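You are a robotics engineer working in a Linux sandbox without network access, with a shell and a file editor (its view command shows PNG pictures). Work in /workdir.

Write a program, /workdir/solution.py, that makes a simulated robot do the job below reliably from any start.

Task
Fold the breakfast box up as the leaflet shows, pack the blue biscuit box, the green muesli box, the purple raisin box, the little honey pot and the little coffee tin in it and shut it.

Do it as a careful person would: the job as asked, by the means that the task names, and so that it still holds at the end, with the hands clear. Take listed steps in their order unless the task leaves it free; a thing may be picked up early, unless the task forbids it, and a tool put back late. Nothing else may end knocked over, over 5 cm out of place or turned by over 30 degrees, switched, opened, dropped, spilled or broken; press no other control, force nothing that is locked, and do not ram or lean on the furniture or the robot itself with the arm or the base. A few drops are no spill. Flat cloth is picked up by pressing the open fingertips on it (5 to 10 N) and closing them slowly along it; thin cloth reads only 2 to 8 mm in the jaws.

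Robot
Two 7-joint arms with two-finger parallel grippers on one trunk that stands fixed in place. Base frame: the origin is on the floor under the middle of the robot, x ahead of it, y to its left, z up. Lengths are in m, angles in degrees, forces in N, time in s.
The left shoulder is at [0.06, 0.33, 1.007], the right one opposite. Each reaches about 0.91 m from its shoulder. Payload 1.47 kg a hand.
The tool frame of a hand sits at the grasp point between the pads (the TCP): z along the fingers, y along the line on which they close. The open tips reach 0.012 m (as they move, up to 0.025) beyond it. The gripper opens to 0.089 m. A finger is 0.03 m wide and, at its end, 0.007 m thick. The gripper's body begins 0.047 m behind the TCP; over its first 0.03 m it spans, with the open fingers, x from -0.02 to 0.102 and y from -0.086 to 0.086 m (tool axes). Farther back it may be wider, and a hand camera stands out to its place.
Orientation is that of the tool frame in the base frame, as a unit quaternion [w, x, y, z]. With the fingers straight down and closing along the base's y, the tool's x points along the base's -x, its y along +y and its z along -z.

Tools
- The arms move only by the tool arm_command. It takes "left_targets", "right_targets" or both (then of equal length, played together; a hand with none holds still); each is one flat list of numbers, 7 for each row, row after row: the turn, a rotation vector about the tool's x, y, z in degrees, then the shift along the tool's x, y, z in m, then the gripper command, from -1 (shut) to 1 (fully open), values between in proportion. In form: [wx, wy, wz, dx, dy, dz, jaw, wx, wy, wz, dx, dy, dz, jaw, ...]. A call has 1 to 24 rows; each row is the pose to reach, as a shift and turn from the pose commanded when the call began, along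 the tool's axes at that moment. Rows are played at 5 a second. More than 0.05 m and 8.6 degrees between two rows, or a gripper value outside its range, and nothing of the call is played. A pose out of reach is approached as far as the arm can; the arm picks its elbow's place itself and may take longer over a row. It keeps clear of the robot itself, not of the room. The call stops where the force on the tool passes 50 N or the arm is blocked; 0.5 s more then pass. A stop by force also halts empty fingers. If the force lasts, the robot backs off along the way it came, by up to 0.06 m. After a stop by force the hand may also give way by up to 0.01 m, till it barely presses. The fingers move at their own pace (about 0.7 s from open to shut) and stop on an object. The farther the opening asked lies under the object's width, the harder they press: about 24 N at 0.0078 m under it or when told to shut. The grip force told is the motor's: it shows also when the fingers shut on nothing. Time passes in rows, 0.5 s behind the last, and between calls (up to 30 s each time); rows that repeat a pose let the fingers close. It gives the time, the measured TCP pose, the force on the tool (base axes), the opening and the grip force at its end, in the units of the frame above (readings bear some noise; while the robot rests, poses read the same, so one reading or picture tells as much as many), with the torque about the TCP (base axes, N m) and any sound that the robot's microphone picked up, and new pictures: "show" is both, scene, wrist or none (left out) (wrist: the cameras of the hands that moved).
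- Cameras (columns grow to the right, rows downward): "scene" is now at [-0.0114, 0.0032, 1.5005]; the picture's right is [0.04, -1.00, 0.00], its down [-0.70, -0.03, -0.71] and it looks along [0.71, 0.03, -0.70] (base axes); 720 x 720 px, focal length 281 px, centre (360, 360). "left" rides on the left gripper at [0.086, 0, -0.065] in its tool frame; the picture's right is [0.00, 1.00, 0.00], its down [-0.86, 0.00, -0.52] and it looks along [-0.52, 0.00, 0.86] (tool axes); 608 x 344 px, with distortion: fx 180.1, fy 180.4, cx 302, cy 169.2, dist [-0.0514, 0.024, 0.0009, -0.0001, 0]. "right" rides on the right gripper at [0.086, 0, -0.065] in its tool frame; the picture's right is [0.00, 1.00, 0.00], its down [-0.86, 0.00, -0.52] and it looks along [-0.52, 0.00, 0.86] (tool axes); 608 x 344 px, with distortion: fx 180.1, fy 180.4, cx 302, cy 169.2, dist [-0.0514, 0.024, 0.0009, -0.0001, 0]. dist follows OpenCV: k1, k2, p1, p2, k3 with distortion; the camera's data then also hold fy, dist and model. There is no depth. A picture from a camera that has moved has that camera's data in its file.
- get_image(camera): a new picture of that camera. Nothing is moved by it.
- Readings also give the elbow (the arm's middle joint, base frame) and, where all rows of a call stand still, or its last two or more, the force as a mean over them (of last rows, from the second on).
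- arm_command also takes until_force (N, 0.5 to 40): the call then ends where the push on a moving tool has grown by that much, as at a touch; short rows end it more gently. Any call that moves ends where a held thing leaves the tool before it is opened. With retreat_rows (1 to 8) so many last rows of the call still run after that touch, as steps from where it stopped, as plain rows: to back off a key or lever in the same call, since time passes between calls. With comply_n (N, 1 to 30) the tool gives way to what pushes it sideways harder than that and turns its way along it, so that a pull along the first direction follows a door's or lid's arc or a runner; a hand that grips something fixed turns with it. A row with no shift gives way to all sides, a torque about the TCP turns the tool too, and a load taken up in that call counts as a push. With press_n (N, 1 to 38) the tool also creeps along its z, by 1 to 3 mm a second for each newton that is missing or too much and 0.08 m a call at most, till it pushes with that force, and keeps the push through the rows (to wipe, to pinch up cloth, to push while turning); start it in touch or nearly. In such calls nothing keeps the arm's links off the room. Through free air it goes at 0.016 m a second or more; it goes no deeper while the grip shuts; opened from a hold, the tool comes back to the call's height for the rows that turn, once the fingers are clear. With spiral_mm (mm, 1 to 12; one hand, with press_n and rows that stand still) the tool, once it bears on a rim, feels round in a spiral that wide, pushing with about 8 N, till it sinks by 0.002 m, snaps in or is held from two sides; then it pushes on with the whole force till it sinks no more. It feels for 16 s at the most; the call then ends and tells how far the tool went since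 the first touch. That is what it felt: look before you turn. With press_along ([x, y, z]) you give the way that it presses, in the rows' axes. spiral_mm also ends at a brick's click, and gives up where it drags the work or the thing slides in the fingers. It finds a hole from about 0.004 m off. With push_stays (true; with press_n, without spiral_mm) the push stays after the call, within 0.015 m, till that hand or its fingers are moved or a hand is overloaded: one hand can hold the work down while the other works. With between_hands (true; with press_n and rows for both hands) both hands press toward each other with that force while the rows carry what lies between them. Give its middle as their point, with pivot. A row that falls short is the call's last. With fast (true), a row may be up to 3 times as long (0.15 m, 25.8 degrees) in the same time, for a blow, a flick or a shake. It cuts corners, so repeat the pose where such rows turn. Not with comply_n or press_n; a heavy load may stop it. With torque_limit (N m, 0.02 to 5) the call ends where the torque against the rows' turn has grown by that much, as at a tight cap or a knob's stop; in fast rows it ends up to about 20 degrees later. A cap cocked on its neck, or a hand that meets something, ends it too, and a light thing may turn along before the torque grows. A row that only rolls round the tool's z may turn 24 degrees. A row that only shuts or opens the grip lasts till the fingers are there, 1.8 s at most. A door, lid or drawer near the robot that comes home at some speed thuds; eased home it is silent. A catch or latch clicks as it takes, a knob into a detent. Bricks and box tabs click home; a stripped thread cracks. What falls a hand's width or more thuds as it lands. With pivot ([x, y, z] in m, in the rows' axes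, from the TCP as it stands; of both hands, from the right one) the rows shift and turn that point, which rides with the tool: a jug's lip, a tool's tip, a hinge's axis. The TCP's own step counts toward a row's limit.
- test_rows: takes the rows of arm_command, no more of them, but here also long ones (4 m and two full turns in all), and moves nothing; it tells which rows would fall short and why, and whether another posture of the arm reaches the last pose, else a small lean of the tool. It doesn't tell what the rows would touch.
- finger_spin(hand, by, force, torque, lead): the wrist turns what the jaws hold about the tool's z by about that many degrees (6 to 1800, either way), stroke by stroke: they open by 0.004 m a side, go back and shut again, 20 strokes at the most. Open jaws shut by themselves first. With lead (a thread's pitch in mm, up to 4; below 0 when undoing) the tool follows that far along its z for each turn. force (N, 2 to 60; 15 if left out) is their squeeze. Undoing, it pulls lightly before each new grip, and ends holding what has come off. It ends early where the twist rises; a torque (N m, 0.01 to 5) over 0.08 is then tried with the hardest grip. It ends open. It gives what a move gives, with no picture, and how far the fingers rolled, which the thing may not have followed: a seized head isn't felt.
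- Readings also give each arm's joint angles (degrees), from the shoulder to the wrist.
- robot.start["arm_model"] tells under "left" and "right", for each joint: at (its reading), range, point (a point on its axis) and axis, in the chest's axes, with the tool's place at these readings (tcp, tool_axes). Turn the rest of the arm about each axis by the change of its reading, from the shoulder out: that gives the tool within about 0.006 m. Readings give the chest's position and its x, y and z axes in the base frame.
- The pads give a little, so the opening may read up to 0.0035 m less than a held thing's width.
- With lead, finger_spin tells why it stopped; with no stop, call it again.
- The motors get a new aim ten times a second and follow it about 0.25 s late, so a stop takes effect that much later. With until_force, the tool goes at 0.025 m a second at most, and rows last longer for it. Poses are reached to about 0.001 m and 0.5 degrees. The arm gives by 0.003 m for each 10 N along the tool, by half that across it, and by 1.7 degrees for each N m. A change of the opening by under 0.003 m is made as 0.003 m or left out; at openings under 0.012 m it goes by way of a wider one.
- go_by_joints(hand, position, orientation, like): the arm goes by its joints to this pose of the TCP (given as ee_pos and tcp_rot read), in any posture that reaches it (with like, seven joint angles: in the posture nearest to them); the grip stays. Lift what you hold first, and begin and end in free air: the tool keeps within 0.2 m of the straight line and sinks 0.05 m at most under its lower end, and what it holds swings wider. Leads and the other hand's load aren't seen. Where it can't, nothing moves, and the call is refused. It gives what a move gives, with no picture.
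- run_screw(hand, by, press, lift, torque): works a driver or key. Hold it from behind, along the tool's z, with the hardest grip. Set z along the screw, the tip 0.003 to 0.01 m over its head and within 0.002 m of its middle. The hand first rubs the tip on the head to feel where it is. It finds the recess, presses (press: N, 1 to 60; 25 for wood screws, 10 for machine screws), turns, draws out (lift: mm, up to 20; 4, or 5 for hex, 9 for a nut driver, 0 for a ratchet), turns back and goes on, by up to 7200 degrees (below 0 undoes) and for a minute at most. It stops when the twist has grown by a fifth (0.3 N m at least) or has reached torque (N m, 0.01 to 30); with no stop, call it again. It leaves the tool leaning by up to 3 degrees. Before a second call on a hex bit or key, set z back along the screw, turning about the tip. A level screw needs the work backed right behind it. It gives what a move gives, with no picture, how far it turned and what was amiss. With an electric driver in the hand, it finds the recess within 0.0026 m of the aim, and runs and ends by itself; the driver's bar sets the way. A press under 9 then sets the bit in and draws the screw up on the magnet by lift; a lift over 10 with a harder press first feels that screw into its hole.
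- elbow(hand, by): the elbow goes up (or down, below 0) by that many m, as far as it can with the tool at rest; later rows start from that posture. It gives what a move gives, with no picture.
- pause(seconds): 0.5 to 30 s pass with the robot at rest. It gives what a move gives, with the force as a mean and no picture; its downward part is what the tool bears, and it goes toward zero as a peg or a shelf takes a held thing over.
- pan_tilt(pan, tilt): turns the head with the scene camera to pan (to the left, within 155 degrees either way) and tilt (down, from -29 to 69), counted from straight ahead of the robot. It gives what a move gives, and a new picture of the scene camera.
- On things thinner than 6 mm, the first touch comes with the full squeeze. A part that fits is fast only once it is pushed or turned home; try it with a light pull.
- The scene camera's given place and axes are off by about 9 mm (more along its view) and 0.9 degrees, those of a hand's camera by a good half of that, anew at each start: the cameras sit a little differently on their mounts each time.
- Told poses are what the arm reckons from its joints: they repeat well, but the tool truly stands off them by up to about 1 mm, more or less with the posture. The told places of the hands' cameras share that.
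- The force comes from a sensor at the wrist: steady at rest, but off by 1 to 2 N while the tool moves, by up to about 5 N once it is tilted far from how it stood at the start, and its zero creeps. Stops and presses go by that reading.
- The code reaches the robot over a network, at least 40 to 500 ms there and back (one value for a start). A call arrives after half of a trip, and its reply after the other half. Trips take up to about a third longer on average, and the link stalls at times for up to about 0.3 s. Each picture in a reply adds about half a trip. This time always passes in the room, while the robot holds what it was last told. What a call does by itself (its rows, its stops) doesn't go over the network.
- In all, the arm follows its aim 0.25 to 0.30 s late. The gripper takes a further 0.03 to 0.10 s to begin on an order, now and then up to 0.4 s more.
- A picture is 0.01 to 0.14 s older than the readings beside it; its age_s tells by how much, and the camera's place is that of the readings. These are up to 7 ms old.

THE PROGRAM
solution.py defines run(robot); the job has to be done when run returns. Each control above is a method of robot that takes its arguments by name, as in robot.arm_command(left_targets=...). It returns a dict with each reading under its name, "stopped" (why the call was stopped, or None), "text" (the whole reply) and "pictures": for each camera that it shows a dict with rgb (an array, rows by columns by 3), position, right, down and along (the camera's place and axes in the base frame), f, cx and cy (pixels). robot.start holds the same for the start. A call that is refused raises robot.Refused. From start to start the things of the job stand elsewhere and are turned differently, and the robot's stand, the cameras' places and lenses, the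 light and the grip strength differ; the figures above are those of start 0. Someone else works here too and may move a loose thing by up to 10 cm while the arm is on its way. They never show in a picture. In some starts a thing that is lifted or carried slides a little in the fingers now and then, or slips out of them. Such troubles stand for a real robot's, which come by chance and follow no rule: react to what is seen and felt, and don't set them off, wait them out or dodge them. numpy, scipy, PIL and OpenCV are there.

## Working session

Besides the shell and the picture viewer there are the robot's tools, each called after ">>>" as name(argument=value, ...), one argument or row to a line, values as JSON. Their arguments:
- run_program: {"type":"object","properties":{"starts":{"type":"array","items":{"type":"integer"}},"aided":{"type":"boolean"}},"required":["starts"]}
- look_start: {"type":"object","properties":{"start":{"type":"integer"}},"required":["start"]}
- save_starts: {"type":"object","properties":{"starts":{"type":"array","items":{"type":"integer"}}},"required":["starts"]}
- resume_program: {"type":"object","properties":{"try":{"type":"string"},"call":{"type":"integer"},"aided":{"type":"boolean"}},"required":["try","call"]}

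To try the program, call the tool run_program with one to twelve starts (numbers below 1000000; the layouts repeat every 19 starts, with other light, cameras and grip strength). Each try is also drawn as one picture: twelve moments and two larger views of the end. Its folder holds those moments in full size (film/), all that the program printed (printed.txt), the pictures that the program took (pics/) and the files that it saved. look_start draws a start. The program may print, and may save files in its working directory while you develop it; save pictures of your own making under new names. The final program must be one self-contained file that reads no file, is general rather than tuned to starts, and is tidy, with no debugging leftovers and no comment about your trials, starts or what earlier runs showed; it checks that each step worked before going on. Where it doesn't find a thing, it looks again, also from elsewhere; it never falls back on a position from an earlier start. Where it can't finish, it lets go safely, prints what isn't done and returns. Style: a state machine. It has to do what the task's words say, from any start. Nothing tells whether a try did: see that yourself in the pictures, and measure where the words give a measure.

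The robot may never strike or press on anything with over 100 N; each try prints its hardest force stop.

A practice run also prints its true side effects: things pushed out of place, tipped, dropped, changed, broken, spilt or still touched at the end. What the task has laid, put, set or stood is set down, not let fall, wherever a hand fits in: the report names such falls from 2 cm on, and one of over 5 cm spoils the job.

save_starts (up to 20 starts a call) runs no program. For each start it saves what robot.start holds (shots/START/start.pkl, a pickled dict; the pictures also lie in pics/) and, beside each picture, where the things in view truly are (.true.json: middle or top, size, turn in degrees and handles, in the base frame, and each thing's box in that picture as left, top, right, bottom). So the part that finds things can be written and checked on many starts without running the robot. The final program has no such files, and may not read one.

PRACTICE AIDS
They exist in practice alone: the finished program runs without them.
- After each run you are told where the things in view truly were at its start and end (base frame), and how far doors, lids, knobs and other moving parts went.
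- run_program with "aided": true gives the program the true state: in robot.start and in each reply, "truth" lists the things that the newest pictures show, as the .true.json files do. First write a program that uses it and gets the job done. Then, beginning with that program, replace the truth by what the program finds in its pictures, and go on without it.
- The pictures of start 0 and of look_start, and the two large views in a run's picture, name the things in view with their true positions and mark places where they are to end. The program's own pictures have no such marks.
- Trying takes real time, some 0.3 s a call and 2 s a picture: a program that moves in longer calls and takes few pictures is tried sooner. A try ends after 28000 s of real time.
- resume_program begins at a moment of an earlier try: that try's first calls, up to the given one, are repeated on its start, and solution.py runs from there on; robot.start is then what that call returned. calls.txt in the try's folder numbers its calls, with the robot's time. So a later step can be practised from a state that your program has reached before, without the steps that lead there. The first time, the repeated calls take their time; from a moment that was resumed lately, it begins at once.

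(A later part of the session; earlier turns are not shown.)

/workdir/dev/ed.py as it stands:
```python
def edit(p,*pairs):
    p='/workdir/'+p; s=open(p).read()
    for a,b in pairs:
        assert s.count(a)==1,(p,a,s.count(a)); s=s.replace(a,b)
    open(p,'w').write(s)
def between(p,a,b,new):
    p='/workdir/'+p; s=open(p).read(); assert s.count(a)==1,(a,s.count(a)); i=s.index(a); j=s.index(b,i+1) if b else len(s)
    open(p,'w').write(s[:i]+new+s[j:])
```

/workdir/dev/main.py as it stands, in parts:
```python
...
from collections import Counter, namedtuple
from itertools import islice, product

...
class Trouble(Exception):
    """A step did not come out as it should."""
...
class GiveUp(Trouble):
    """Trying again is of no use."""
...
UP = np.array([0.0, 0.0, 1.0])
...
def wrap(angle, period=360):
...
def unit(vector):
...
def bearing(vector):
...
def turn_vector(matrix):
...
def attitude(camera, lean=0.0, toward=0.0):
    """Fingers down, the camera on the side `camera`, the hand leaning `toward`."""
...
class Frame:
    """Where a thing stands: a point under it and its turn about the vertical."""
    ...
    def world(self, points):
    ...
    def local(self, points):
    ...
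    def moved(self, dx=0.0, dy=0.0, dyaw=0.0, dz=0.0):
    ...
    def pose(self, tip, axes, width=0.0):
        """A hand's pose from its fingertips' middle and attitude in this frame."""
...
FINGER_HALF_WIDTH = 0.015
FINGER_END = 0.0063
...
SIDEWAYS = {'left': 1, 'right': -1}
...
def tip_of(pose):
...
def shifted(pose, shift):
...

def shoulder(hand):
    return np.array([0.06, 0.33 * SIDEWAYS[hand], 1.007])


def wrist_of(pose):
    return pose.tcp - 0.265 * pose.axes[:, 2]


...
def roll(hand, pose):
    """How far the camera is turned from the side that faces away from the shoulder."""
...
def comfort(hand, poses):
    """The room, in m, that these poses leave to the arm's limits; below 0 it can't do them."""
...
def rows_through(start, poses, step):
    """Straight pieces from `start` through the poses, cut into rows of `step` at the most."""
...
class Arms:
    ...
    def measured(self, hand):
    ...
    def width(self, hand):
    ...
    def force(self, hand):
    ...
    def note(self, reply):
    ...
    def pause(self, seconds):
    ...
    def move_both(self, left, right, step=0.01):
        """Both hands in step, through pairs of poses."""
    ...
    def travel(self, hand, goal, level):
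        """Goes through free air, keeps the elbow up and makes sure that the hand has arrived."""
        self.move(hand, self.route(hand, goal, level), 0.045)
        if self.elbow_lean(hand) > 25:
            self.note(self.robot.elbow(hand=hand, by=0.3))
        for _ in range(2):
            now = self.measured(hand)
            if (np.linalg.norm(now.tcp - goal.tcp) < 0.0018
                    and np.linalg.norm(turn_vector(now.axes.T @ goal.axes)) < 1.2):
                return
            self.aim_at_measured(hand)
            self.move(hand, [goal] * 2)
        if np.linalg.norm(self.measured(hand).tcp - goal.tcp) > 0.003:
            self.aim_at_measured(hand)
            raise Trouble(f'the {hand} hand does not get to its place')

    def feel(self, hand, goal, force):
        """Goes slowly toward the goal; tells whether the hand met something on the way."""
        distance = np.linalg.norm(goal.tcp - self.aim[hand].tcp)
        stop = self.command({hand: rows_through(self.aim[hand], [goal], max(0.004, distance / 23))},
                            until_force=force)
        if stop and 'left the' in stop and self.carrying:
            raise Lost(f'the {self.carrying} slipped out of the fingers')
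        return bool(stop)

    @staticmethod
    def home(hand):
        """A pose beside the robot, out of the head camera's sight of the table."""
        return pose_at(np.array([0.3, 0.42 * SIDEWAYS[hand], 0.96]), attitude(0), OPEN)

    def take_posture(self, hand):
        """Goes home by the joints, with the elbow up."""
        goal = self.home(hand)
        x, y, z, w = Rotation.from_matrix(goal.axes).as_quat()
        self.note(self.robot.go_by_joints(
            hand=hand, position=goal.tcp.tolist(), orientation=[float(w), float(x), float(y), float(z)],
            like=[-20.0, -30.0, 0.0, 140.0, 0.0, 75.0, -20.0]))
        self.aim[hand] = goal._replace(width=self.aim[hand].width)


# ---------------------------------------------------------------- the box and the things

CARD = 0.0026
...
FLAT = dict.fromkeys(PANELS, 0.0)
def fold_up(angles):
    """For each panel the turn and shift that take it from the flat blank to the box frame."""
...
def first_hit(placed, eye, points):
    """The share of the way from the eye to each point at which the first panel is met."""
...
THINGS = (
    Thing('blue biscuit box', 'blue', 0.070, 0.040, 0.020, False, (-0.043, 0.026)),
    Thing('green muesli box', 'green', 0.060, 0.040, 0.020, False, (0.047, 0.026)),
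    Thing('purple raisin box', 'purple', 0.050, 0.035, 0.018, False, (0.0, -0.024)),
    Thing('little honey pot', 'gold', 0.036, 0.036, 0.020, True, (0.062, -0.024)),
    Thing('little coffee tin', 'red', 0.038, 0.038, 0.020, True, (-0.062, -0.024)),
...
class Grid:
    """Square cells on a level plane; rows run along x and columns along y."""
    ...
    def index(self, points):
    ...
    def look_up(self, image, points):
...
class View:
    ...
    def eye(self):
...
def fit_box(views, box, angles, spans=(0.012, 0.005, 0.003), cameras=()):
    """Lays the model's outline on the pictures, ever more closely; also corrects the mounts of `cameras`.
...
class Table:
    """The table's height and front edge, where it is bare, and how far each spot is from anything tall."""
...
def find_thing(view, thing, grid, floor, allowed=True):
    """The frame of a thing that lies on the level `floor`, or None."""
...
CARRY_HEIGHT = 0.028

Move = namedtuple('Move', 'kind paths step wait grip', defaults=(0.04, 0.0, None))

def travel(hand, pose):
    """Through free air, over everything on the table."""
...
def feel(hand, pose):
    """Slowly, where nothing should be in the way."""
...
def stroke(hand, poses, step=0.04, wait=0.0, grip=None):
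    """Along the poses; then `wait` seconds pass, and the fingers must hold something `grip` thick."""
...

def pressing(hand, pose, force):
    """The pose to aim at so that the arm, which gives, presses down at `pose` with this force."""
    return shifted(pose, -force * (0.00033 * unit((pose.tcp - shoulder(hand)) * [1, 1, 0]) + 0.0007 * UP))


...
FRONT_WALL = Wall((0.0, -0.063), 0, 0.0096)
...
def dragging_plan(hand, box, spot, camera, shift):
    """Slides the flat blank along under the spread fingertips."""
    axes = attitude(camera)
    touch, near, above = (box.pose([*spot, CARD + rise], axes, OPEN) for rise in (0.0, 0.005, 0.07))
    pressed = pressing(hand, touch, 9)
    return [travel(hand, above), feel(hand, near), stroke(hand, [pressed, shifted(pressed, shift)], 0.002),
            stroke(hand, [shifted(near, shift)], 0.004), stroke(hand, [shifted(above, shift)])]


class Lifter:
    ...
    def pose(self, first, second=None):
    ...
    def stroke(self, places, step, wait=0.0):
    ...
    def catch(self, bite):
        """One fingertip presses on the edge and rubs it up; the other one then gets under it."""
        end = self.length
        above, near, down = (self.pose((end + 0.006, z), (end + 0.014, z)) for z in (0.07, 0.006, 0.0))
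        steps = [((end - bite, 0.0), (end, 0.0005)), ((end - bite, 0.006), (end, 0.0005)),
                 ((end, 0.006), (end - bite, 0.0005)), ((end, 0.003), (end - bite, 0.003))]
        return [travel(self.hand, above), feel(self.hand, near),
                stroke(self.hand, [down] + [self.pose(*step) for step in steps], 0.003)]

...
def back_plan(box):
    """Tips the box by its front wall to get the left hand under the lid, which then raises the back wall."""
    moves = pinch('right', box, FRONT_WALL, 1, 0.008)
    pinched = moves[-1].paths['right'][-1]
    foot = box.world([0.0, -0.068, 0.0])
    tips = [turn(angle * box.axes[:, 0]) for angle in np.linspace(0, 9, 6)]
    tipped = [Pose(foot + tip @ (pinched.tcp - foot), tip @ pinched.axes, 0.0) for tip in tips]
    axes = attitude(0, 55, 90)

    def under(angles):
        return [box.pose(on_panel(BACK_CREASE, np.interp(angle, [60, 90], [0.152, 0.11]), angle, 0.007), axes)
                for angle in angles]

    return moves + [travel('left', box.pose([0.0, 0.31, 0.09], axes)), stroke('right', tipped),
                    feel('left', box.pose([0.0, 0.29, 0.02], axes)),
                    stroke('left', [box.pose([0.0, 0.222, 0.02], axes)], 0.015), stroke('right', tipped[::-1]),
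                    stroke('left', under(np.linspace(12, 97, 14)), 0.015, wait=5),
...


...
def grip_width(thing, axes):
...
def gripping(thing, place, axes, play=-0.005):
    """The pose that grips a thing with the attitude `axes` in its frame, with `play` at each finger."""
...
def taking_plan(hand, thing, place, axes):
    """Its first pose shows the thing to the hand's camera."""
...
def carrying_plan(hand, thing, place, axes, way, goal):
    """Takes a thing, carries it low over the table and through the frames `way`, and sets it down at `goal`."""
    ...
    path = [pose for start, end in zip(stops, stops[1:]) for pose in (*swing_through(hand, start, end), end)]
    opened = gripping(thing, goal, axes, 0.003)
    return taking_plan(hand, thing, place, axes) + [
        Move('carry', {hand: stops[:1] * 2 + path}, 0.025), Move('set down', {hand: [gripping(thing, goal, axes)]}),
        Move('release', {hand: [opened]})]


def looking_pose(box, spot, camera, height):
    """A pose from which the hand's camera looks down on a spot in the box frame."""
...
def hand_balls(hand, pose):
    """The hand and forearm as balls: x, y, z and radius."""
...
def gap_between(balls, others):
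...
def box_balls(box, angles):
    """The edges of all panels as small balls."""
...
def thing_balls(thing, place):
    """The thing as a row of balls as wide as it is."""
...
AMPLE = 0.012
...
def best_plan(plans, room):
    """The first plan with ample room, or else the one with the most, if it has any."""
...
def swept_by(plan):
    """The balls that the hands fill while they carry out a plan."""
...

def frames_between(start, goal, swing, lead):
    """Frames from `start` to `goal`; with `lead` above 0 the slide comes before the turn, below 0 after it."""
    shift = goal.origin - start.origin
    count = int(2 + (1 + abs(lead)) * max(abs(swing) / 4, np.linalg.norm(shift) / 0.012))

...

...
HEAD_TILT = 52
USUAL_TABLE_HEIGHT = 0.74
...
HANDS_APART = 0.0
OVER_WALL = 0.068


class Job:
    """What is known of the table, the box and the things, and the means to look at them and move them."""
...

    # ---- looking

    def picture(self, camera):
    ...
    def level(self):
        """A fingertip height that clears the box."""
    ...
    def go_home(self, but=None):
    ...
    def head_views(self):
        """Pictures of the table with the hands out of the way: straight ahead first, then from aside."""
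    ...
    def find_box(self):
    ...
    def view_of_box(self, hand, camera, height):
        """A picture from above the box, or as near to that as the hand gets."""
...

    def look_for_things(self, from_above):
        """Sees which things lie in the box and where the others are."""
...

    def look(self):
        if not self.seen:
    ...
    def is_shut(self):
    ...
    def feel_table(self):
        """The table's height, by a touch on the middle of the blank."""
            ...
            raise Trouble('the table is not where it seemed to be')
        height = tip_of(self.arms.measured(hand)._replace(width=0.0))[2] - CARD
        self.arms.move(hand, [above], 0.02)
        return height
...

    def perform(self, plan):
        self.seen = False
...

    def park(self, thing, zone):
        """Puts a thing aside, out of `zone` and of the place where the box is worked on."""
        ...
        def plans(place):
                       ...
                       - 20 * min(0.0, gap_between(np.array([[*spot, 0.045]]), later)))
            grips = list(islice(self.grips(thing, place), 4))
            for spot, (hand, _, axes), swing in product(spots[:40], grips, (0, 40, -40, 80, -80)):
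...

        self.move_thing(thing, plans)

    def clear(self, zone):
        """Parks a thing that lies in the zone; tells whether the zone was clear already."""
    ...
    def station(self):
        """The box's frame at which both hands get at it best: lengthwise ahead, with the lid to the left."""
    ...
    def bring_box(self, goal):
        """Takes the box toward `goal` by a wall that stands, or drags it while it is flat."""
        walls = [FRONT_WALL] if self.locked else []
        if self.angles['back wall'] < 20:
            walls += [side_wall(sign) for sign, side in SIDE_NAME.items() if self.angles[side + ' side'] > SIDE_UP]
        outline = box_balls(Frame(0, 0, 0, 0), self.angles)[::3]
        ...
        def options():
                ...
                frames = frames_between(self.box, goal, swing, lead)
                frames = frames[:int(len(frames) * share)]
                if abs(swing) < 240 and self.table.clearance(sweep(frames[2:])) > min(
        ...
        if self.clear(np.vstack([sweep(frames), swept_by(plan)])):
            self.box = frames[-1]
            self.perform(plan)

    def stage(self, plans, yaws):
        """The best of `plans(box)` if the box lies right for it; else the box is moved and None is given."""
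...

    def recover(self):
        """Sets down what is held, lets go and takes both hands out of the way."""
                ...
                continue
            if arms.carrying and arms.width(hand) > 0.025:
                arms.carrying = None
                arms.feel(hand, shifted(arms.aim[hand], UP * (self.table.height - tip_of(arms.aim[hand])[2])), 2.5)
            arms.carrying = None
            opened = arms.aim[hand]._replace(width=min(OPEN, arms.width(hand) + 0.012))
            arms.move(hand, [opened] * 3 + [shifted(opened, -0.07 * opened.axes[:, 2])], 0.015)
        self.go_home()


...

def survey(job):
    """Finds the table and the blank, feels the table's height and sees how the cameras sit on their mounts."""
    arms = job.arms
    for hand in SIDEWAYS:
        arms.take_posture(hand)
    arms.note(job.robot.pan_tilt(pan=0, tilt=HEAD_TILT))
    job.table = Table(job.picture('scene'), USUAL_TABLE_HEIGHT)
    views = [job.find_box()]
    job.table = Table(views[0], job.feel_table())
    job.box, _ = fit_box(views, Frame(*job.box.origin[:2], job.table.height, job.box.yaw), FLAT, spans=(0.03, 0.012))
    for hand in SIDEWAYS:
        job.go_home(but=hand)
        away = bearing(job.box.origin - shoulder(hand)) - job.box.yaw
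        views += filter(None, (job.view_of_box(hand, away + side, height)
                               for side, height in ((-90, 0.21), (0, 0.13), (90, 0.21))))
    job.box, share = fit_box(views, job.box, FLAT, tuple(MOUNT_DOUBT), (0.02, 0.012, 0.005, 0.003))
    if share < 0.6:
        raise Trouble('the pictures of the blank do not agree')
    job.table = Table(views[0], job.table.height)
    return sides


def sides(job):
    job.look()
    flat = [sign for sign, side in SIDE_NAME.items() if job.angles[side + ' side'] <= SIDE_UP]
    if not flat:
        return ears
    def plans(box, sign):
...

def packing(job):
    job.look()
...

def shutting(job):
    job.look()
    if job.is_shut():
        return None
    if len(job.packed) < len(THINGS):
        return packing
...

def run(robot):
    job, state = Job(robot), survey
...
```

```bash
cd /workdir/dev; python3 - <<'E'
import sys; sys.dont_write_bytecode=True
from ed import *
# ---- base
edit('src/a_base.py',
('''def shoulder(hand):''','''def shoulder(hand):'''),
('''def wrist_of(pose):''','''def pressing(hand, pose, push):
    """The pose to aim at so that the arm, which gives, presses down at `pose` with about `push` newtons."""
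    return shifted(pose, -push * (0.00033 * unit((pose.tcp - shoulder(hand)) * [1, 1, 0]) + 0.0007 * UP))


def wrist_of(pose):'''),
('''    @staticmethod
    def home(hand):''','''    def bear(self, hand, poses, force, step):
        """Comes down at the first pose till it presses with this force, and keeps that depth through the others."""
        unloaded, push = self.force(hand)[2], force
        for _ in range(6):
            self.move(hand, [pressing(hand, poses[0], push)] * 2, 0.004)
            missing = force - (self.force(hand)[2] - unloaded)
            if abs(missing) < 0.8 + 0.12 * force:
                break
            push += 0.8 * missing
        if missing > 0.8 * force:
            raise Trouble(f'the {hand} hand finds nothing to press on')
        self.move(hand, [pressing(hand, pose, push) for pose in poses[1:]], step)

    @staticmethod
    def home(hand):'''),
('''        self.note(self.robot.go_by_joints(
            hand=hand, position=goal.tcp.tolist(), orientation=[float(w), float(x), float(y), float(z)],
            like=[-20.0, -30.0, 0.0, 140.0, 0.0, 75.0, -20.0]))
        self.aim[hand] = goal._replace(width=self.aim[hand].width)
''','''        try:
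            self.note(self.robot.go_by_joints(
                hand=hand, position=goal.tcp.tolist(), orientation=[float(w), float(x), float(y), float(z)],
                like=[-20.0, -30.0, 0.0, 140.0, 0.0, 75.0, -20.0]))
            self.aim[hand] = goal._replace(width=self.aim[hand].width)
        except self.robot.Refused:
            self.travel(hand, goal, 0.0)
'''))
# ---- plans
between('src/c_plans.py','def pressing(','Wall = ','''def bear(hand, poses, force, step=0.003):
    """Along the poses, pressing down with this force."""
    return Move('bear', {hand: list(poses)}, step, force=force)


def press(hand, box, spot, axes, force):
    """The moves that hold the card down with the shut fingertips, and those that let it go."""
    z = CARD + FINGER_HALF_WIDTH * abs(axes[2, 0]) + FINGER_END * abs(axes[2, 1])
    touch, near, above = (box.pose([*spot, z + rise], axes) for rise in (0.0, 0.005, 0.07))
    return ([travel(hand, above), feel(hand, near), bear(hand, [touch], force)],
            [stroke(hand, [near], 0.004), stroke(hand, [above])])


''')
edit('src/c_plans.py',
("'kind paths step wait grip', defaults=(0.04, 0.0, None))","'kind paths step wait grip force', defaults=(0.04, 0.0, None, None))"),
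('''    pressed = pressing(hand, touch, 9)
    return [travel(hand, above), feel(hand, near), stroke(hand, [pressed, shifted(pressed, shift)], 0.002),''',
'''    return [travel(hand, above), feel(hand, near), bear(hand, [touch, shifted(touch, shift)], 9, 0.002),'''),
('''                stroke(self.hand, [down] + [self.pose(*step) for step in steps], 0.003)]''',
'''                bear(self.hand, [down] + [self.pose(*step) for step in steps], 2.2)]'''),
('''        above, near, down = (self.pose((end + 0.006, z), (end + 0.014, z)) for z in (0.07, 0.006, 0.0))''',
'''        above, near, down = (self.pose((end + 0.006, z), (end + 0.014, z + 0.0005)) for z in (0.07, 0.006, 0.0))'''),
("stroke('right', tipped),\n","\n                    stroke('right', tipped, grip=FRONT_WALL.thickness),\n"),
("[travel('left', box.pose([0.0, 0.31, 0.09], axes)), \n","[travel('left', box.pose([0.0, 0.31, 0.09], axes)),\n"),
('''    opened = gripping(thing, goal, axes, 0.003)
    return taking_plan(hand, thing, place, axes) + [
        Move('carry', {hand: stops[:1] * 2 + path}, 0.025), Move('set down', {hand: [gripping(thing, goal, axes)]}),
        Move('release', {hand: [opened]})]
''','''    return taking_plan(hand, thing, place, axes) + [
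        stroke(hand, stops[:1] * 2 + path, 0.025, grip=grip_width(thing, axes)),
        Move('set down', {hand: [gripping(thing, goal, axes, 0.003)]})]
'''))
# ---- job
between('src/d_job.py','    def look_for_things(','    def look(self)','''    def table_views(self):
        """Pictures of the table from the head, then from each hand over its half."""
        yield from self.head_views()
        for hand, y in product(SIDEWAYS, (0.42, 0.15)):
            spots = (Frame(x, y * SIDEWAYS[hand], self.table.height, 0.0) for x in (0.58, 0.5, 0.42))
            plan = best_plan(([travel(hand, looking_pose(spot, (0.0, 0.0), 0, 0.26))] for spot in spots), self.room)
            if plan:
                self.go_home(but=hand)
                self.arms.travel(hand, plan[0].paths[hand][0], self.level() + 0.03)
                yield self.picture(hand)

    def box_hides(self, view, thing, place):
        points = self.box.local(thing_balls(thing, place)[:, :3])
        return (first_hit(fold_up(self.angles), self.box.local(view.eye()), points) < 1).any()

    def look_for_things(self, from_above):
        """Sees which things lie in the box and where the others are.

        A place that is known stays as it is while the picture agrees with it or the box hides it.
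        """
        known, self.places = self.places, {}
        if self.locked:
            grid = Grid(self.box.origin - 0.16, self.box.origin + 0.16, 0.001)
            inside = (np.abs(self.box.local(grid.points(0))[..., :2]) < (0.09, 0.05)).all(axis=-1)
            for thing in THINGS:
                place = find_thing(from_above, thing, grid, self.table.height + CARD, inside)
                if place:
                    self.places[thing] = place
                    self.packed.add(thing)
        grid = Grid((0.28, -0.7), (1.0, 0.7), 0.002)
        points = grid.points(self.table.height)
        allowed = (points[..., 0] > self.table.front - 0.01) & (Table.grid.look_up(self.table.free, points) > 0.012)
        if self.locked:
            allowed &= (np.abs(self.box.local(points)[..., :2]) > (0.11, 0.075)).any(axis=-1)
        views = self.table_views()
        while len(self.places) < len(THINGS) and (view := next(views, None)):
            for thing in [thing for thing in THINGS if thing not in self.places]:
                apart = np.all([np.linalg.norm(points - other.origin, axis=-1) > 0.03
                                for other in self.places.values()], axis=0)
                place = find_thing(view, thing, grid, self.table.height, allowed & apart)
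                old = None if thing in self.packed else known.get(thing)
                if old and (lies_at(thing, place, old, 0.012) if place else self.box_hides(view, thing, old)):
                    place = old
                if place:
                    self.places[thing] = place
                    self.packed.discard(thing)

''')
between('src/d_job.py','    def perform(','    def park(','''    def room_to_carry(self, thing, box, plan, needed=-np.inf):
        """The margin of a carrying plan, also to the box at `box` and, for the load, to the table's edge."""
        room = self.room(plan, needed)
        if room < needed:
            return room
        (hand, poses), = plan[3].paths.items()
        path = rows_through(poses[0], poses, 0.025)
        tips = np.array([tip_of(pose) for pose in path])
        walls = box_balls(box, self.angles)
        walls = walls[walls[:, 2] > self.table.height + 0.012]
        if not len(walls):
            return room
        balls = [hand_balls(hand, pose)[:-3] for pose in path]
        if thing in self.packed:
            return min(room, gap_between(np.vstack(balls), walls) + 0.008)
        low = tips[tips[:, 2] < self.table.height + CARRY_HEIGHT + 0.015]
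        balls.append(np.column_stack([low, np.full(len(low), thing.length / 2 + 0.003)]))
        nearest = min(self.table.front + 0.015, tips[0, 0] - AMPLE)
        return min(room, gap_between(np.vstack(balls), walls), tips[:, 0].min() - nearest)

    def perform(self, plan):
        self.seen = False
        arms = self.arms
        for move in plan:
            (hand, poses), *_ = move.paths.items()
            if move.kind == 'travel':
                near = np.linalg.norm((poses[0].tcp - arms.aim[hand].tcp)[:2]) < 0.03
                arms.travel(hand, poses[0], 0.0 if near else self.level())
            elif move.kind == 'feel':
                if arms.feel(hand, poses[0], 5):
                    raise Trouble(f'something is in the way of the {hand} hand')
            elif move.kind == 'bear':
                arms.bear(hand, poses, move.force, move.step)
            elif move.kind == 'together':
                arms.move_both(move.paths['left'], move.paths['right'], move.step)
            else:
                arms.move(hand, poses, move.step)
            if move.wait:
                arms.pause(move.wait)
            if move.grip and not move.grip - 0.0045 < arms.width(hand) < move.grip + 0.003:
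                raise Trouble(f'the {hand} hand has not got hold')

    def set_down(self, hand, opened):
        """Lowers the load till it rests and lets it go, unless it comes to rest much too high."""
        arms = self.arms
        arms.feel(hand, shifted(opened, -0.005 * UP)._replace(width=arms.aim[hand].width), 2.5)
        if arms.measured(hand).tcp[2] > opened.tcp[2] + 0.025:
            return False
        arms.carrying = None
        opened = arms.aim[hand]._replace(width=opened.width)
        arms.move(hand, [opened] * 3 + [shifted(opened, 0.08 * UP)], 0.02)
        return True

    def carry(self, thing, plan):
        """Carries out a carrying plan; where the thing cannot be set down, it is taken back."""
        (hand, (opened,)), = plan[4].paths.items()
        del self.places[thing]
        self.perform(plan[:3])
        self.arms.carrying = thing.name
        self.perform(plan[3:4])
        if not self.set_down(hand, opened):
            self.arms.move(hand, plan[3].paths[hand][::-1], 0.025)
            self.set_down(hand, plan[1].paths[hand][0])
            raise Trouble(f'something is in the way of the {thing.name}')

    def move_thing(self, thing, plans):
        """Looks at a thing from near by and carries it by the best of `plans(place)`; tells whether there was one."""
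        looked_from = None
        for _ in range(4):
            place = self.places[thing]
            plan = best_plan(plans(place), lambda plan, needed: self.room_to_carry(thing, self.box, plan, needed))
            if not plan:
                return looked_from is not None
            (hand, (pose,)), = plan[0].paths.items()
            if looked_from and looked_from[0] == hand and is_near(pose, looked_from[1], 0.012, 15):
                self.carry(thing, plan)
                return True
            self.count(thing.name, 30)
            self.go_home(but=hand)
            self.perform(plan[:1])
            looked_from = hand, pose
            grid = Grid(place.origin - 0.12, place.origin + 0.12, 0.0008)
            self.places[thing] = find_thing(self.picture(hand), thing, grid, place.origin[2])
            if not self.places[thing]:
                break
        del self.places[thing]
        raise Trouble(f'the {thing.name} is not where it was')

    def grips(self, thing, place, box=None, upright=False):
        """The hands and attitudes that can take a thing beside the others and the box, the plainest first."""
        others = [thing_balls(other, at) for other, at in self.places.items() if other != thing]
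        others = np.vstack(others + ([box_balls(box, self.angles)] if box else []) + [np.zeros((1, 4))])
        cameras = range(0, 360, 30) if thing.round else (90, -90) if upright else (90, -90, 0, 180)
        hands = sorted(SIDEWAYS, key=lambda hand: np.linalg.norm(place.origin - shoulder(hand)))
        for hand, lean in product(hands, (0,) if upright else (0, 15, -15, 30, -30)):
            for camera in sorted(cameras, key=lambda camera: abs(
                    roll(hand, gripping(thing, place, attitude(camera))) + 40)):
                axes = attitude(camera, lean, camera)
                plan = taking_plan(hand, thing, place, axes)
                if self.room(plan, 0) >= 0 and gap_between(swept_by(plan), others) > -0.005:
                    yield hand, camera, axes

''')
edit('src/d_job.py',
('islice(self.grips(thing, place), 4)','islice(self.grips(thing, place, self.box), 4)'),
('''        self.move_thing(thing, plans)
''','''        if not self.move_thing(thing, plans):
            raise Trouble(f'there is no way to move the {thing.name}')
'''),
('''    count = int(2 + (1 + abs(lead))''','''    count = int(4 + (1 + abs(lead))'''),
('''                frames = frames[:int(len(frames) * share)]''','''                frames = frames[:int(len(frames) * share) + 1]'''),
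('''            self.box = frames[-1]
''','''            self.count('moving of the box', 25)
            self.box = frames[-1]
'''),
('''    # ---- looking
''','''    def count(self, task, most):
        self.tries[task] += 1
        if self.tries[task] > most:
            raise GiveUp(f'no headway with the {task}')

    # ---- looking
'''),
('''def frames_between(''','''def lies_at(thing, place, goal, distance):
    return (np.linalg.norm((place.origin - goal.origin)[:2]) < distance
            and (thing.round or abs(wrap(place.yaw - goal.yaw, 180)) < 12))


def frames_between('''),
('''        height = tip_of(self.arms.measured(hand)._replace(width=0.0))[2] - CARD
''','''        height = tip_of(self.arms.measured(hand)._replace(width=0.0))[2] - CARD - TOUCH_GAP
'''),
('''OVER_WALL = 0.068
''','''OVER_WALL = 0.068
TOUCH_GAP = 0.0006
'''))
between('src/d_job.py','    def stage(','    def recover(','''    def find_station(self, room_at, yaws, near):
        """Another frame for the box, as near to `near` as may be, at which `room_at(frame)` is ample."""
        x, y, z = self.station().origin
        goals = [Frame(x + dx, y + dy, z, yaw) for dx in (0, 0.02, -0.02, 0.04, 0.06, 0.08)
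                 for dy in (0, 0.03, -0.03, 0.06, -0.06, 0.1, 0.14, 0.18) for yaw in yaws]
        goals.sort(key=lambda goal: np.linalg.norm(goal.origin - near.origin) + 0.001 * abs(wrap(goal.yaw - near.yaw)))

        def room(goal, needed):
            if np.linalg.norm(goal.origin - self.box.origin) < 0.01 and abs(wrap(goal.yaw - self.box.yaw)) < 7:
                return -1
            clearance = self.table.clearance(box_balls(goal, self.angles)) - 0.01
            return (min(clearance, room_at(goal)) if clearance > needed else clearance) - 0.004

        return best_plan(goals, room)

    def work(self, task, plans, expected, yaws=(0,)):
        """Carries out one of `plans(box)`, which should leave the angles `expected`, or else makes room for it."""
        def room_at(box):
            plan = best_plan(plans(box), self.room)
            return self.room(plan) if plan else -1

        plan = np.abs(wrap(np.array(yaws) - self.box.yaw)).min() < 10 and best_plan(plans(self.box), self.room)
        if not plan:
            self.bring_box(self.find_station(room_at, yaws, self.station()))
        elif self.clear(np.vstack([swept_by(plan), box_balls(self.box, self.angles)])):
            self.count(task, 5)
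            try:
                self.perform(plan)
            finally:
                self.expected = expected

''')
edit('src/d_job.py',('''or drags it while it is flat."""
''','''or drags it while it is flat."""
        if not goal:
            raise Trouble('there is no place where the hands get at the box')
'''),
('''opened.axes[:, 2])], 0.015)
        self.go_home()''','''opened.axes[:, 2])], 0.015)
        if self.table:
            self.go_home()'''),
('''            if arms.carrying and arms.width(hand) > 0.025:
                arms.carrying = None
                arms.feel(hand, shifted(arms.aim[hand], UP * (self.table.height - tip_of(arms.aim[hand])[2])), 2.5)
            arms.carrying = None
''','''            loaded, arms.carrying = arms.carrying and arms.width(hand) > 0.025, None
            if loaded:
                arms.feel(hand, shifted(arms.aim[hand], UP * (self.table.height - tip_of(arms.aim[hand])[2])), 2.5)
'''))
edit('src/a_base.py',('''def shoulder(hand):''','''def is_near(pose, other, distance, angle):
    return (np.linalg.norm(pose.tcp - other.tcp) < distance
            and np.linalg.norm(turn_vector(pose.axes.T @ other.axes)) < angle)


def shoulder(hand):'''),
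('''            now = self.measured(hand)
            if (np.linalg.norm(now.tcp - goal.tcp) < 0.0018
                    and np.linalg.norm(turn_vector(now.axes.T @ goal.axes)) < 1.2):
                return''','''            if is_near(self.measured(hand), goal, 0.0018, 1.2):
                return'''),
('''        if np.linalg.norm(self.measured(hand).tcp - goal.tcp) > 0.003:''','''        if not is_near(self.measured(hand), goal, 0.003, 3):'''))
# ---- states
between('src/e_states.py','def survey(','def sides(','''def survey(job):
    """Finds the table and the blank, feels the table's height and sees how the cameras sit on their mounts."""
    for camera in job.cameras.values():
        camera.mount = np.zeros(6)
    for hand in SIDEWAYS:
        job.arms.take_posture(hand)
    job.arms.note(job.robot.pan_tilt(pan=0, tilt=HEAD_TILT))
    job.table = Table(job.picture('scene'), USUAL_TABLE_HEIGHT)
    views = [job.find_box()]
    job.table = Table(views[0], job.feel_table())
    job.box = Frame(*job.box.origin[:2], job.table.height, job.box.yaw)
    for hand in SIDEWAYS:
        job.go_home(but=hand)
        away = bearing(job.box.origin - shoulder(hand)) - job.box.yaw
        views += filter(None, (job.view_of_box(hand, away + side, height)
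                               for side, height in ((-90, 0.21), (0, 0.13), (90, 0.21))))
    box, _ = fit_box(views[1:], job.box, FLAT, (0.035, 0.02))
    views.append(next(job.head_views()))
    job.box, _ = fit_box(views, box, FLAT, (0.03, 0.02, 0.012, 0.005, 0.003), list(job.cameras.values()))
    if min(fit_box([view], job.box, FLAT, (0.003,))[1] for view in views) < 0.5:
        raise Trouble('the pictures of the blank do not agree')
    job.table = Table(views[-1], job.table.height)
    return sides


''')
between('src/e_states.py','def packing(','def shutting(','''def slot_of(thing, box):
    return Frame(*box.world([*thing.slot, CARD]), box.yaw)


def packing_plans(job, thing, place, box):
    """The ways to take a thing to its slot: in over the front wall or a side, or straight if it is in the box."""
    x, y = thing.slot
    for hand, camera, axes in job.grips(thing, place, box, upright=True):
        for swing in (0, 180) if thing in job.packed else (0,):
            def at(x, y, z):
                return Frame(*box.world([x, y, z]), box.yaw - 90 - camera + swing)

            if comfort(hand, [gripping(thing, at(x, y, OVER_WALL), axes)]) < 0:
                continue
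            ways = [[at(*entry, CARRY_HEIGHT), at(*entry, OVER_WALL), at(x, y, OVER_WALL)]
                    for entry in ((x, -0.125), (-0.18, -0.005), (0.18, -0.005))]
            ways.sort(key=lambda way: np.linalg.norm(way[0].origin - place.origin))
            for way in [[at(x, y, CARD + CARRY_HEIGHT)]] if thing in job.packed else ways:
                yield carrying_plan(hand, thing, place, axes, way, at(x, y, CARD))


def packing(job):
    job.look()
    loose = [thing for thing in THINGS if thing in job.places and thing not in job.packed]
    astray = [thing for thing in THINGS if thing in job.places and thing in job.packed
              and not lies_at(thing, job.places[thing], slot_of(thing, job.box), 0.011) and job.tries[thing.name] < 12]
    for thing in astray + loose:
        if job.move_thing(thing, lambda place: packing_plans(job, thing, place, job.box)):
            return packing
    if len(job.packed) == len(THINGS):
        return shutting
    if not loose:
        raise Trouble('not to be seen: ' + ', '.join(thing.name for thing in THINGS if thing not in job.packed))
    for thing in loose:
        if not any(job.grips(thing, job.places[thing], upright=True)):
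            job.park(thing, box_balls(job.box, job.angles))
            return packing

    def room_for(things, box):
        least = np.inf
        for thing in things:
            def room(plan, needed=-np.inf):
                return job.room_to_carry(thing, box, plan, needed)

            plan = best_plan(packing_plans(job, thing, job.places[thing], box), room)
            if not plan:
                return -1
            least = min(least, room(plan))
        return least

    for things in [loose] + [[thing] for thing in loose]:
        goal = job.find_station(lambda box: room_for(things, box), (-75, -60, -90), job.station().moved(0, 0.06, -70))
        if goal:
            job.bring_box(goal)
            return packing
    job.park(loose[0], box_balls(job.box, job.angles))
    return packing


''')
between('src/e_states.py','def run(robot)',None,'''STEPS = {'survey': 'finding the blank', 'sides': 'folding the sides up', 'ears': 'folding the ears in',
         'front_wall': 'locking the front wall', 'lid_edges': "creasing the lid's flap and wings",
         'back_wall': 'raising the back wall', 'packing': 'packing the things', 'shutting': 'shutting the lid'}
MOST_TROUBLES = 8


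def run(robot):
    job, state = Job(robot), survey
    troubles = Counter()
    while state:
        try:
            state = state(job)
        except (Trouble, robot.Refused) as trouble:
            name = state.__name__
            print(f'Trouble in {STEPS[name]}: {trouble}')
            troubles[name] += 1
            with suppress(Trouble, robot.Refused):
                job.recover()
            if troubles[name] >= MOST_TROUBLES or isinstance(trouble, GiveUp):
                print('Not done: ' + ', '.join(list(STEPS.values())[list(STEPS).index(name):]) + '.')
                return
    print('The box is folded, packed and shut.')
''')
edit('src/e_states.py',('''    if job.is_shut():
''','''    if job.is_shut():
        job.go_home()
'''))
edit('src/a_base.py',('from itertools','from contextlib import suppress\nfrom itertools'))
E
../build.sh; python3 -m pyflakes main.py 2>&1 | head; awk 'length>120{print FILENAME": "FNR}' ../src/*.py; python3 -c "import main"; rm -rf __pycache__
```

```text
python3.13: No module named pyflakes
```

```bash
cd /workdir; ls; wc -l src/*.py dev/main.py; cat build.sh stub.sh lg.sh sl.sh; cat solution.py
```

```text
build.sh
dev
lg.sh
log.txt
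pics
runs
shots
sl.sh
solution.py
src
start0
stub.sh
v
   353 src/a_base.py
   413 src/b_vision.py
   352 src/c_plans.py
   466 src/d_job.py
   200 src/e_states.py
  1784 dev/main.py
  3568 total
#!/bin/sh
cat /workdir/src/*.py > /workdir/dev/main.py
#!/bin/sh
./build.sh
cat > solution.py <<F
import sys; sys.path.insert(0,'/workdir/dev'); sys.dont_write_bytecode=True
import harness
def run(robot): harness.go(robot,$1)
F
#!/bin/sh
# compact summary of a run's log
grep -vE "^ *[0-9]+ " runs/$1/log.txt | awk '/^==/{printf "%s%s@%s ",(n++?"\n":""),$2,$4; next}{sub(/^ +/,""); printf "%s | ",$0} END{print ""}' | sed -E 's/box \[ ?([-0-9.]+) +([-0-9.]+) *\]/\1,\2/g; s/err \[ ?([-0-9.]+) +([-0-9.]+) *\]/e(\1,\2)/g'
#!/bin/sh
r=$1; shift
while [ $# -gt 0 ]; do awk -v a=$1 -v b=$2 '$1+0>=a && $1+0<=b' runs/$r/log.txt | grep -v "go_home" | grep -v pic: | grep -v ELBOW | sed -E 's/ [a-z_]+>/ /' | cut -c1-170; echo; shift; shift; done
import sys; sys.path.insert(0,'/workdir/dev'); sys.dont_write_bytecode=True
import harness
def run(robot): harness.go(robot,)
```

```bash
cd /workdir; cat src/a_base.py
```

```text
"""Folds the breakfast box, packs the five things into it and shuts it.

Lengths are in m and angles in degrees. The box frame lies on the table under
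the middle of the box's base: x runs along the front wall, y toward the lid.
"""
import re
from collections import Counter, namedtuple
from contextlib import suppress
from itertools import islice, product

import cv2
import numpy as np
from scipy.optimize import least_squares
from scipy.spatial.distance import cdist
from scipy.spatial.transform import Rotation


class Trouble(Exception):
    """A step did not come out as it should."""


class Lost(Trouble):
    """The thing in the hand has left the fingers."""


class GiveUp(Trouble):
    """Trying again is of no use."""


# ---------------------------------------------------------------- geometry

UP = np.array([0.0, 0.0, 1.0])


def sind(angle):
    return np.sin(np.radians(angle))


def cosd(angle):
    return np.cos(np.radians(angle))


def wrap(angle, period=360):
    return (angle + period / 2) % period - period / 2


def unit(vector):
    return np.asarray(vector, float) / np.linalg.norm(vector)


def heading(azimuth):
    return np.array([cosd(azimuth), sind(azimuth), 0.0])


def bearing(vector):
    return np.degrees(np.arctan2(vector[1], vector[0]))


def turn(vector):
    """The matrix of a rotation vector in degrees."""
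    return Rotation.from_rotvec(np.radians(vector)).as_matrix()


def turn_vector(matrix):
    return np.degrees(Rotation.from_matrix(matrix).as_rotvec())


def attitude(camera, lean=0.0, toward=0.0):
    """Fingers down, the camera on the side `camera`, the hand leaning `toward`."""
    upright = np.column_stack([heading(camera), heading(camera - 90), -UP])
    return turn(lean * heading(toward + 90)) @ upright


def split_attitude(axes):
    """The camera's side and the rotation vector of the lean."""
    axis = np.cross(UP, -axes[:, 2])
    size = np.linalg.norm(axis)
    lean = axis / max(size, 1e-9) * np.degrees(np.arctan2(size, -axes[2, 2]))
    return bearing(turn(-lean) @ axes[:, 0]), lean


class Frame:
    """Where a thing stands: a point under it and its turn about the vertical."""

    def __init__(self, x, y, z, yaw):
        self.origin = np.array([x, y, z], float)
        self.yaw = float(yaw)
        self.axes = turn(yaw * UP)

    def world(self, points):
        return self.origin + np.asarray(points, float) @ self.axes.T

    def local(self, points):
        return (np.asarray(points, float) - self.origin) @ self.axes

    def moved(self, dx=0.0, dy=0.0, dyaw=0.0, dz=0.0):
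        return Frame(*(self.origin + [dx, dy, dz]), self.yaw + dyaw)

    def toward(self, other, share):
        dx, dy, _ = (other.origin - self.origin) * share
        return self.moved(dx, dy, wrap(other.yaw - self.yaw) * share)

    def pose(self, tip, axes, width=0.0):
        """A hand's pose from its fingertips' middle and attitude in this frame."""
        return pose_at(self.world(tip), self.axes @ axes, width)


# ---------------------------------------------------------------- the arms

OPEN = 0.089
FINGER_HALF_WIDTH = 0.015
FINGER_END = 0.0063
REACH = 0.71
ROLL_RANGE = 160
SIDEWAYS = {'left': 1, 'right': -1}
OTHER = {'left': 'right', 'right': 'left'}

Pose = namedtuple('Pose', 'tcp axes width')


def tip_length(width):
    """How far the fingertips reach beyond the TCP at this opening."""
    return np.sqrt(0.055 ** 2 - (width / 2 - 0.009) ** 2) - 0.0299


def pose_at(tip, axes, width):
    return Pose(tip - axes[:, 2] * tip_length(width), axes, width)


def tip_of(pose):
    return pose.tcp + pose.axes[:, 2] * tip_length(pose.width)


def shifted(pose, shift):
    return pose._replace(tcp=pose.tcp + shift)


def is_near(pose, other, distance, angle):
    return (np.linalg.norm(pose.tcp - other.tcp) < distance
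            and np.linalg.norm(turn_vector(pose.axes.T @ other.axes)) < angle)


def shoulder(hand):
    return np.array([0.06, 0.33 * SIDEWAYS[hand], 1.007])


def pressing(hand, pose, push):
    """The pose to aim at so that the arm, which gives, presses down at `pose` with about `push` newtons."""
    return shifted(pose, -push * (0.00033 * unit((pose.tcp - shoulder(hand)) * [1, 1, 0]) + 0.0007 * UP))


def wrist_of(pose):
    return pose.tcp - 0.265 * pose.axes[:, 2]


def stretch(hand, pose):
    return np.linalg.norm(wrist_of(pose) - shoulder(hand))


def roll(hand, pose):
    """How far the camera is turned from the side that faces away from the shoulder."""
    return wrap(split_attitude(pose.axes)[0] - bearing(wrist_of(pose) - shoulder(hand)))


def comfort(hand, poses):
    """The room, in m, that these poses leave to the arm's limits; below 0 it can't do them."""
    rolls = np.unwrap([roll(hand, pose) for pose in poses], period=360)
    return min(REACH - max(stretch(hand, pose) for pose in poses),
               0.002 * (ROLL_RANGE - np.abs(rolls).max()))


def rows_through(start, poses, step):
    """Straight pieces from `start` through the poses, cut into rows of `step` at the most."""
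    rows, step_turn = [], min(8.0, 700 * step)
    for goal in poses:
        shift, swing = goal.tcp - start.tcp, turn_vector(start.axes.T @ goal.axes)
        count = int(np.ceil(max(1, np.linalg.norm(shift) / step, np.linalg.norm(swing) / step_turn)))
        rows += [Pose(start.tcp + shift * share, start.axes @ turn(swing * share), goal.width)
                 for share in np.linspace(0, 1, count + 1)[1:]]
        start = goal
    return rows


def swing_through(hand, start, goal):
    """Poses from `start` to `goal` that roll the wrist the way its range allows."""
    (side, lean), (goal_side, goal_lean) = split_attitude(start.axes), split_attitude(goal.axes)
    swing = wrap(goal_side - side)
    swing += 360 * np.round((roll(hand, goal) - roll(hand, start) - swing) / 360)
    tip = tip_of(start._replace(width=goal.width))
    shift = tip_of(goal) - tip
    count = int(1 + max((abs(swing) + np.linalg.norm(goal_lean - lean)) / 7.9, np.linalg.norm(shift) / 0.1))
    return [pose_at(tip + shift * share,
                    turn(lean + (goal_lean - lean) * share) @ attitude(side + swing * share), goal.width)
            for share in np.linspace(0, 1, count + 1)[1:]]


class Arms:
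    """Moves the hands through absolute poses and keeps the newest readings."""

    def __init__(self, robot):
        self.robot = robot
        self.readings = dict(robot.start)
        self.aim = {hand: self.measured(hand) for hand in SIDEWAYS}
        self.carrying = None
        self.clicks = 0

    def measured(self, hand):
        w, x, y, z = self.readings[hand + '_tcp_rot']
        return Pose(np.array(self.readings[hand + '_ee_pos']),
                    Rotation.from_quat([x, y, z, w]).as_matrix(), self.width(hand))

    def width(self, hand):
        return min(self.readings[hand + '_grip_width'], OPEN)

    def force(self, hand):
        return np.array(self.readings[hand + '_contact_force'])

    def elbow_lean(self, hand):
        """How far the elbow is swung aside from its highest place."""
        along = unit(wrist_of(self.measured(hand)) - shoulder(hand))
        bend, highest = (unit(np.cross(along, way)) for way in (self.readings[hand + '_elbow'] - shoulder(hand), UP))
        return np.degrees(np.arccos(np.clip(bend @ highest, -1, 1)))

    def note(self, reply):
        self.readings.update(reply)
        self.clicks += sum(line.count('click') for line in reply['text'].splitlines() if line.startswith('heard'))
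        return reply

    def pause(self, seconds):
        self.note(self.robot.pause(seconds=seconds))

    def aim_at_measured(self, hand):
        self.aim[hand] = self.measured(hand)._replace(width=self.aim[hand].width)

    def command(self, rows, **options):
        """One call with a list of poses for each hand; gives the reason of a stop."""
        targets = {}
        for hand, poses in rows.items():
            tcp, axes, _ = self.aim[hand]
            targets[hand + '_targets'] = [
                float(value) for pose in poses
                for value in (*turn_vector(axes.T @ pose.axes), *(axes.T @ (pose.tcp - tcp)),
                              np.clip(2 * pose.width / OPEN - 1, -1, 1))]
        reply = self.note(self.robot.arm_command(**targets, show='none', **options))
        for hand, poses in rows.items():
            self.aim[hand] = poses[-1]
        if 'is now the measured' in reply['text']:
            for hand in SIDEWAYS:
                self.aim_at_measured(hand)
        elif reply['stopped']:
            for hand in rows:
                self.aim_at_measured(hand)
        return reply['stopped']

    def play(self, rows):
        """Plays rows to their end. A card that springs out of the fingers only interrupts them."""
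        interruptions = 0
        while any(rows.values()):
            before = dict(self.aim)
            count = min(24, max(map(len, rows.values())))
            part = {hand: (poses + [poses[-1] if poses else before[hand]] * count)[:count]
                    for hand, poses in rows.items()}
            stop = self.command(part)
            if not stop:
                rows = {hand: poses[count:] for hand, poses in rows.items()}
                continue
            if 'left the' in stop and self.carrying:
                raise Lost(f'the {self.carrying} slipped out of the fingers')
            interruptions += 1
            if 'left the' not in stop or interruptions > 8:
                raise Trouble(stop)
            row = re.search(r'row (\d+)', stop)
            done = min(int(row.group(1)), count) - 1 if row else count - 1
            rest = {hand: rows.get(hand, [])[done:] or [part.get(hand, [before[hand]])[-1]] for hand in SIDEWAYS}
            rows = {hand: rows_through(self.aim[hand], poses[:1], 0.04) + poses[1:] for hand, poses in rest.items()}

    def move(self, hand, poses, step=0.04):
        self.play({hand: rows_through(self.aim[hand], poses, step)})

    def move_both(self, left, right, step=0.01):
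        """Both hands in step, through pairs of poses."""
        rows = {'left': [], 'right': []}
        last = dict(self.aim)
        for pair in zip(left, right):
            pieces = {hand: rows_through(last[hand], [goal], step) for hand, goal in zip(rows, pair)}
            count = max(map(len, pieces.values()))
            for hand, piece in pieces.items():
                rows[hand] += piece + piece[-1:] * (count - len(piece))
                last[hand] = piece[-1]
        self.play(rows)

    def route(self, hand, goal, level):
        """Up to fingertip height `level`, across, and down to the goal, with a rest at each corner."""
        start = self.aim[hand]
        above_start, above_goal = (shifted(pose, UP * max(0.0, level - tip_of(pose)[2])) for pose in (start, goal))
        poses = [above_start] * 2 if above_start.tcp[2] > start.tcp[2] + 0.002 else []
        poses += swing_through(hand, above_start, above_goal) + [above_goal]
        return poses + [goal] * 2 if above_goal.tcp[2] > goal.tcp[2] + 0.002 else poses

    def travel(self, hand, goal, level):
        """Goes through free air, keeps the elbow up and makes sure that the hand has arrived."""
        self.move(hand, self.route(hand, goal, level), 0.045)
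        if self.elbow_lean(hand) > 25:
            self.note(self.robot.elbow(hand=hand, by=0.3))
        for _ in range(2):
            if is_near(self.measured(hand), goal, 0.0018, 1.2):
                return
            self.aim_at_measured(hand)
            self.move(hand, [goal] * 2)
        if not is_near(self.measured(hand), goal, 0.003, 3):
            self.aim_at_measured(hand)
            raise Trouble(f'the {hand} hand does not get to its place')

    def feel(self, hand, goal, force):
        """Goes slowly toward the goal; tells whether the hand met something on the way."""
        distance = np.linalg.norm(goal.tcp - self.aim[hand].tcp)
        stop = self.command({hand: rows_through(self.aim[hand], [goal], max(0.004, distance / 23))},
                            until_force=force)
        if stop and 'left the' in stop and self.carrying:
            raise Lost(f'the {self.carrying} slipped out of the fingers')
        return bool(stop)

    def bear(self, hand, poses, force, step):
        """Comes down at the first pose till it presses with this force, and keeps that depth through the others."""
        unloaded, push = self.force(hand)[2], force
        for _ in range(6):
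            self.move(hand, [pressing(hand, poses[0], push)] * 2, 0.004)
            missing = force - (self.force(hand)[2] - unloaded)
            if abs(missing) < 0.8 + 0.12 * force:
                break
            push += 0.8 * missing
        if missing > 0.8 * force:
            raise Trouble(f'the {hand} hand finds nothing to press on')
        self.move(hand, [pressing(hand, pose, push) for pose in poses[1:]], step)

    @staticmethod
    def home(hand):
        """A pose beside the robot, out of the head camera's sight of the table."""
        return pose_at(np.array([0.3, 0.42 * SIDEWAYS[hand], 0.96]), attitude(0), OPEN)

    def take_posture(self, hand):
        """Goes home by the joints, with the elbow up."""
        goal = self.home(hand)
        x, y, z, w = Rotation.from_matrix(goal.axes).as_quat()
        try:
            self.note(self.robot.go_by_joints(
                hand=hand, position=goal.tcp.tolist(), orientation=[float(w), float(x), float(y), float(z)],
                like=[-20.0, -30.0, 0.0, 140.0, 0.0, 75.0, -20.0]))
            self.aim[hand] = goal._replace(width=self.aim[hand].width)
        except self.robot.Refused:
            self.travel(hand, goal, 0.0)
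```

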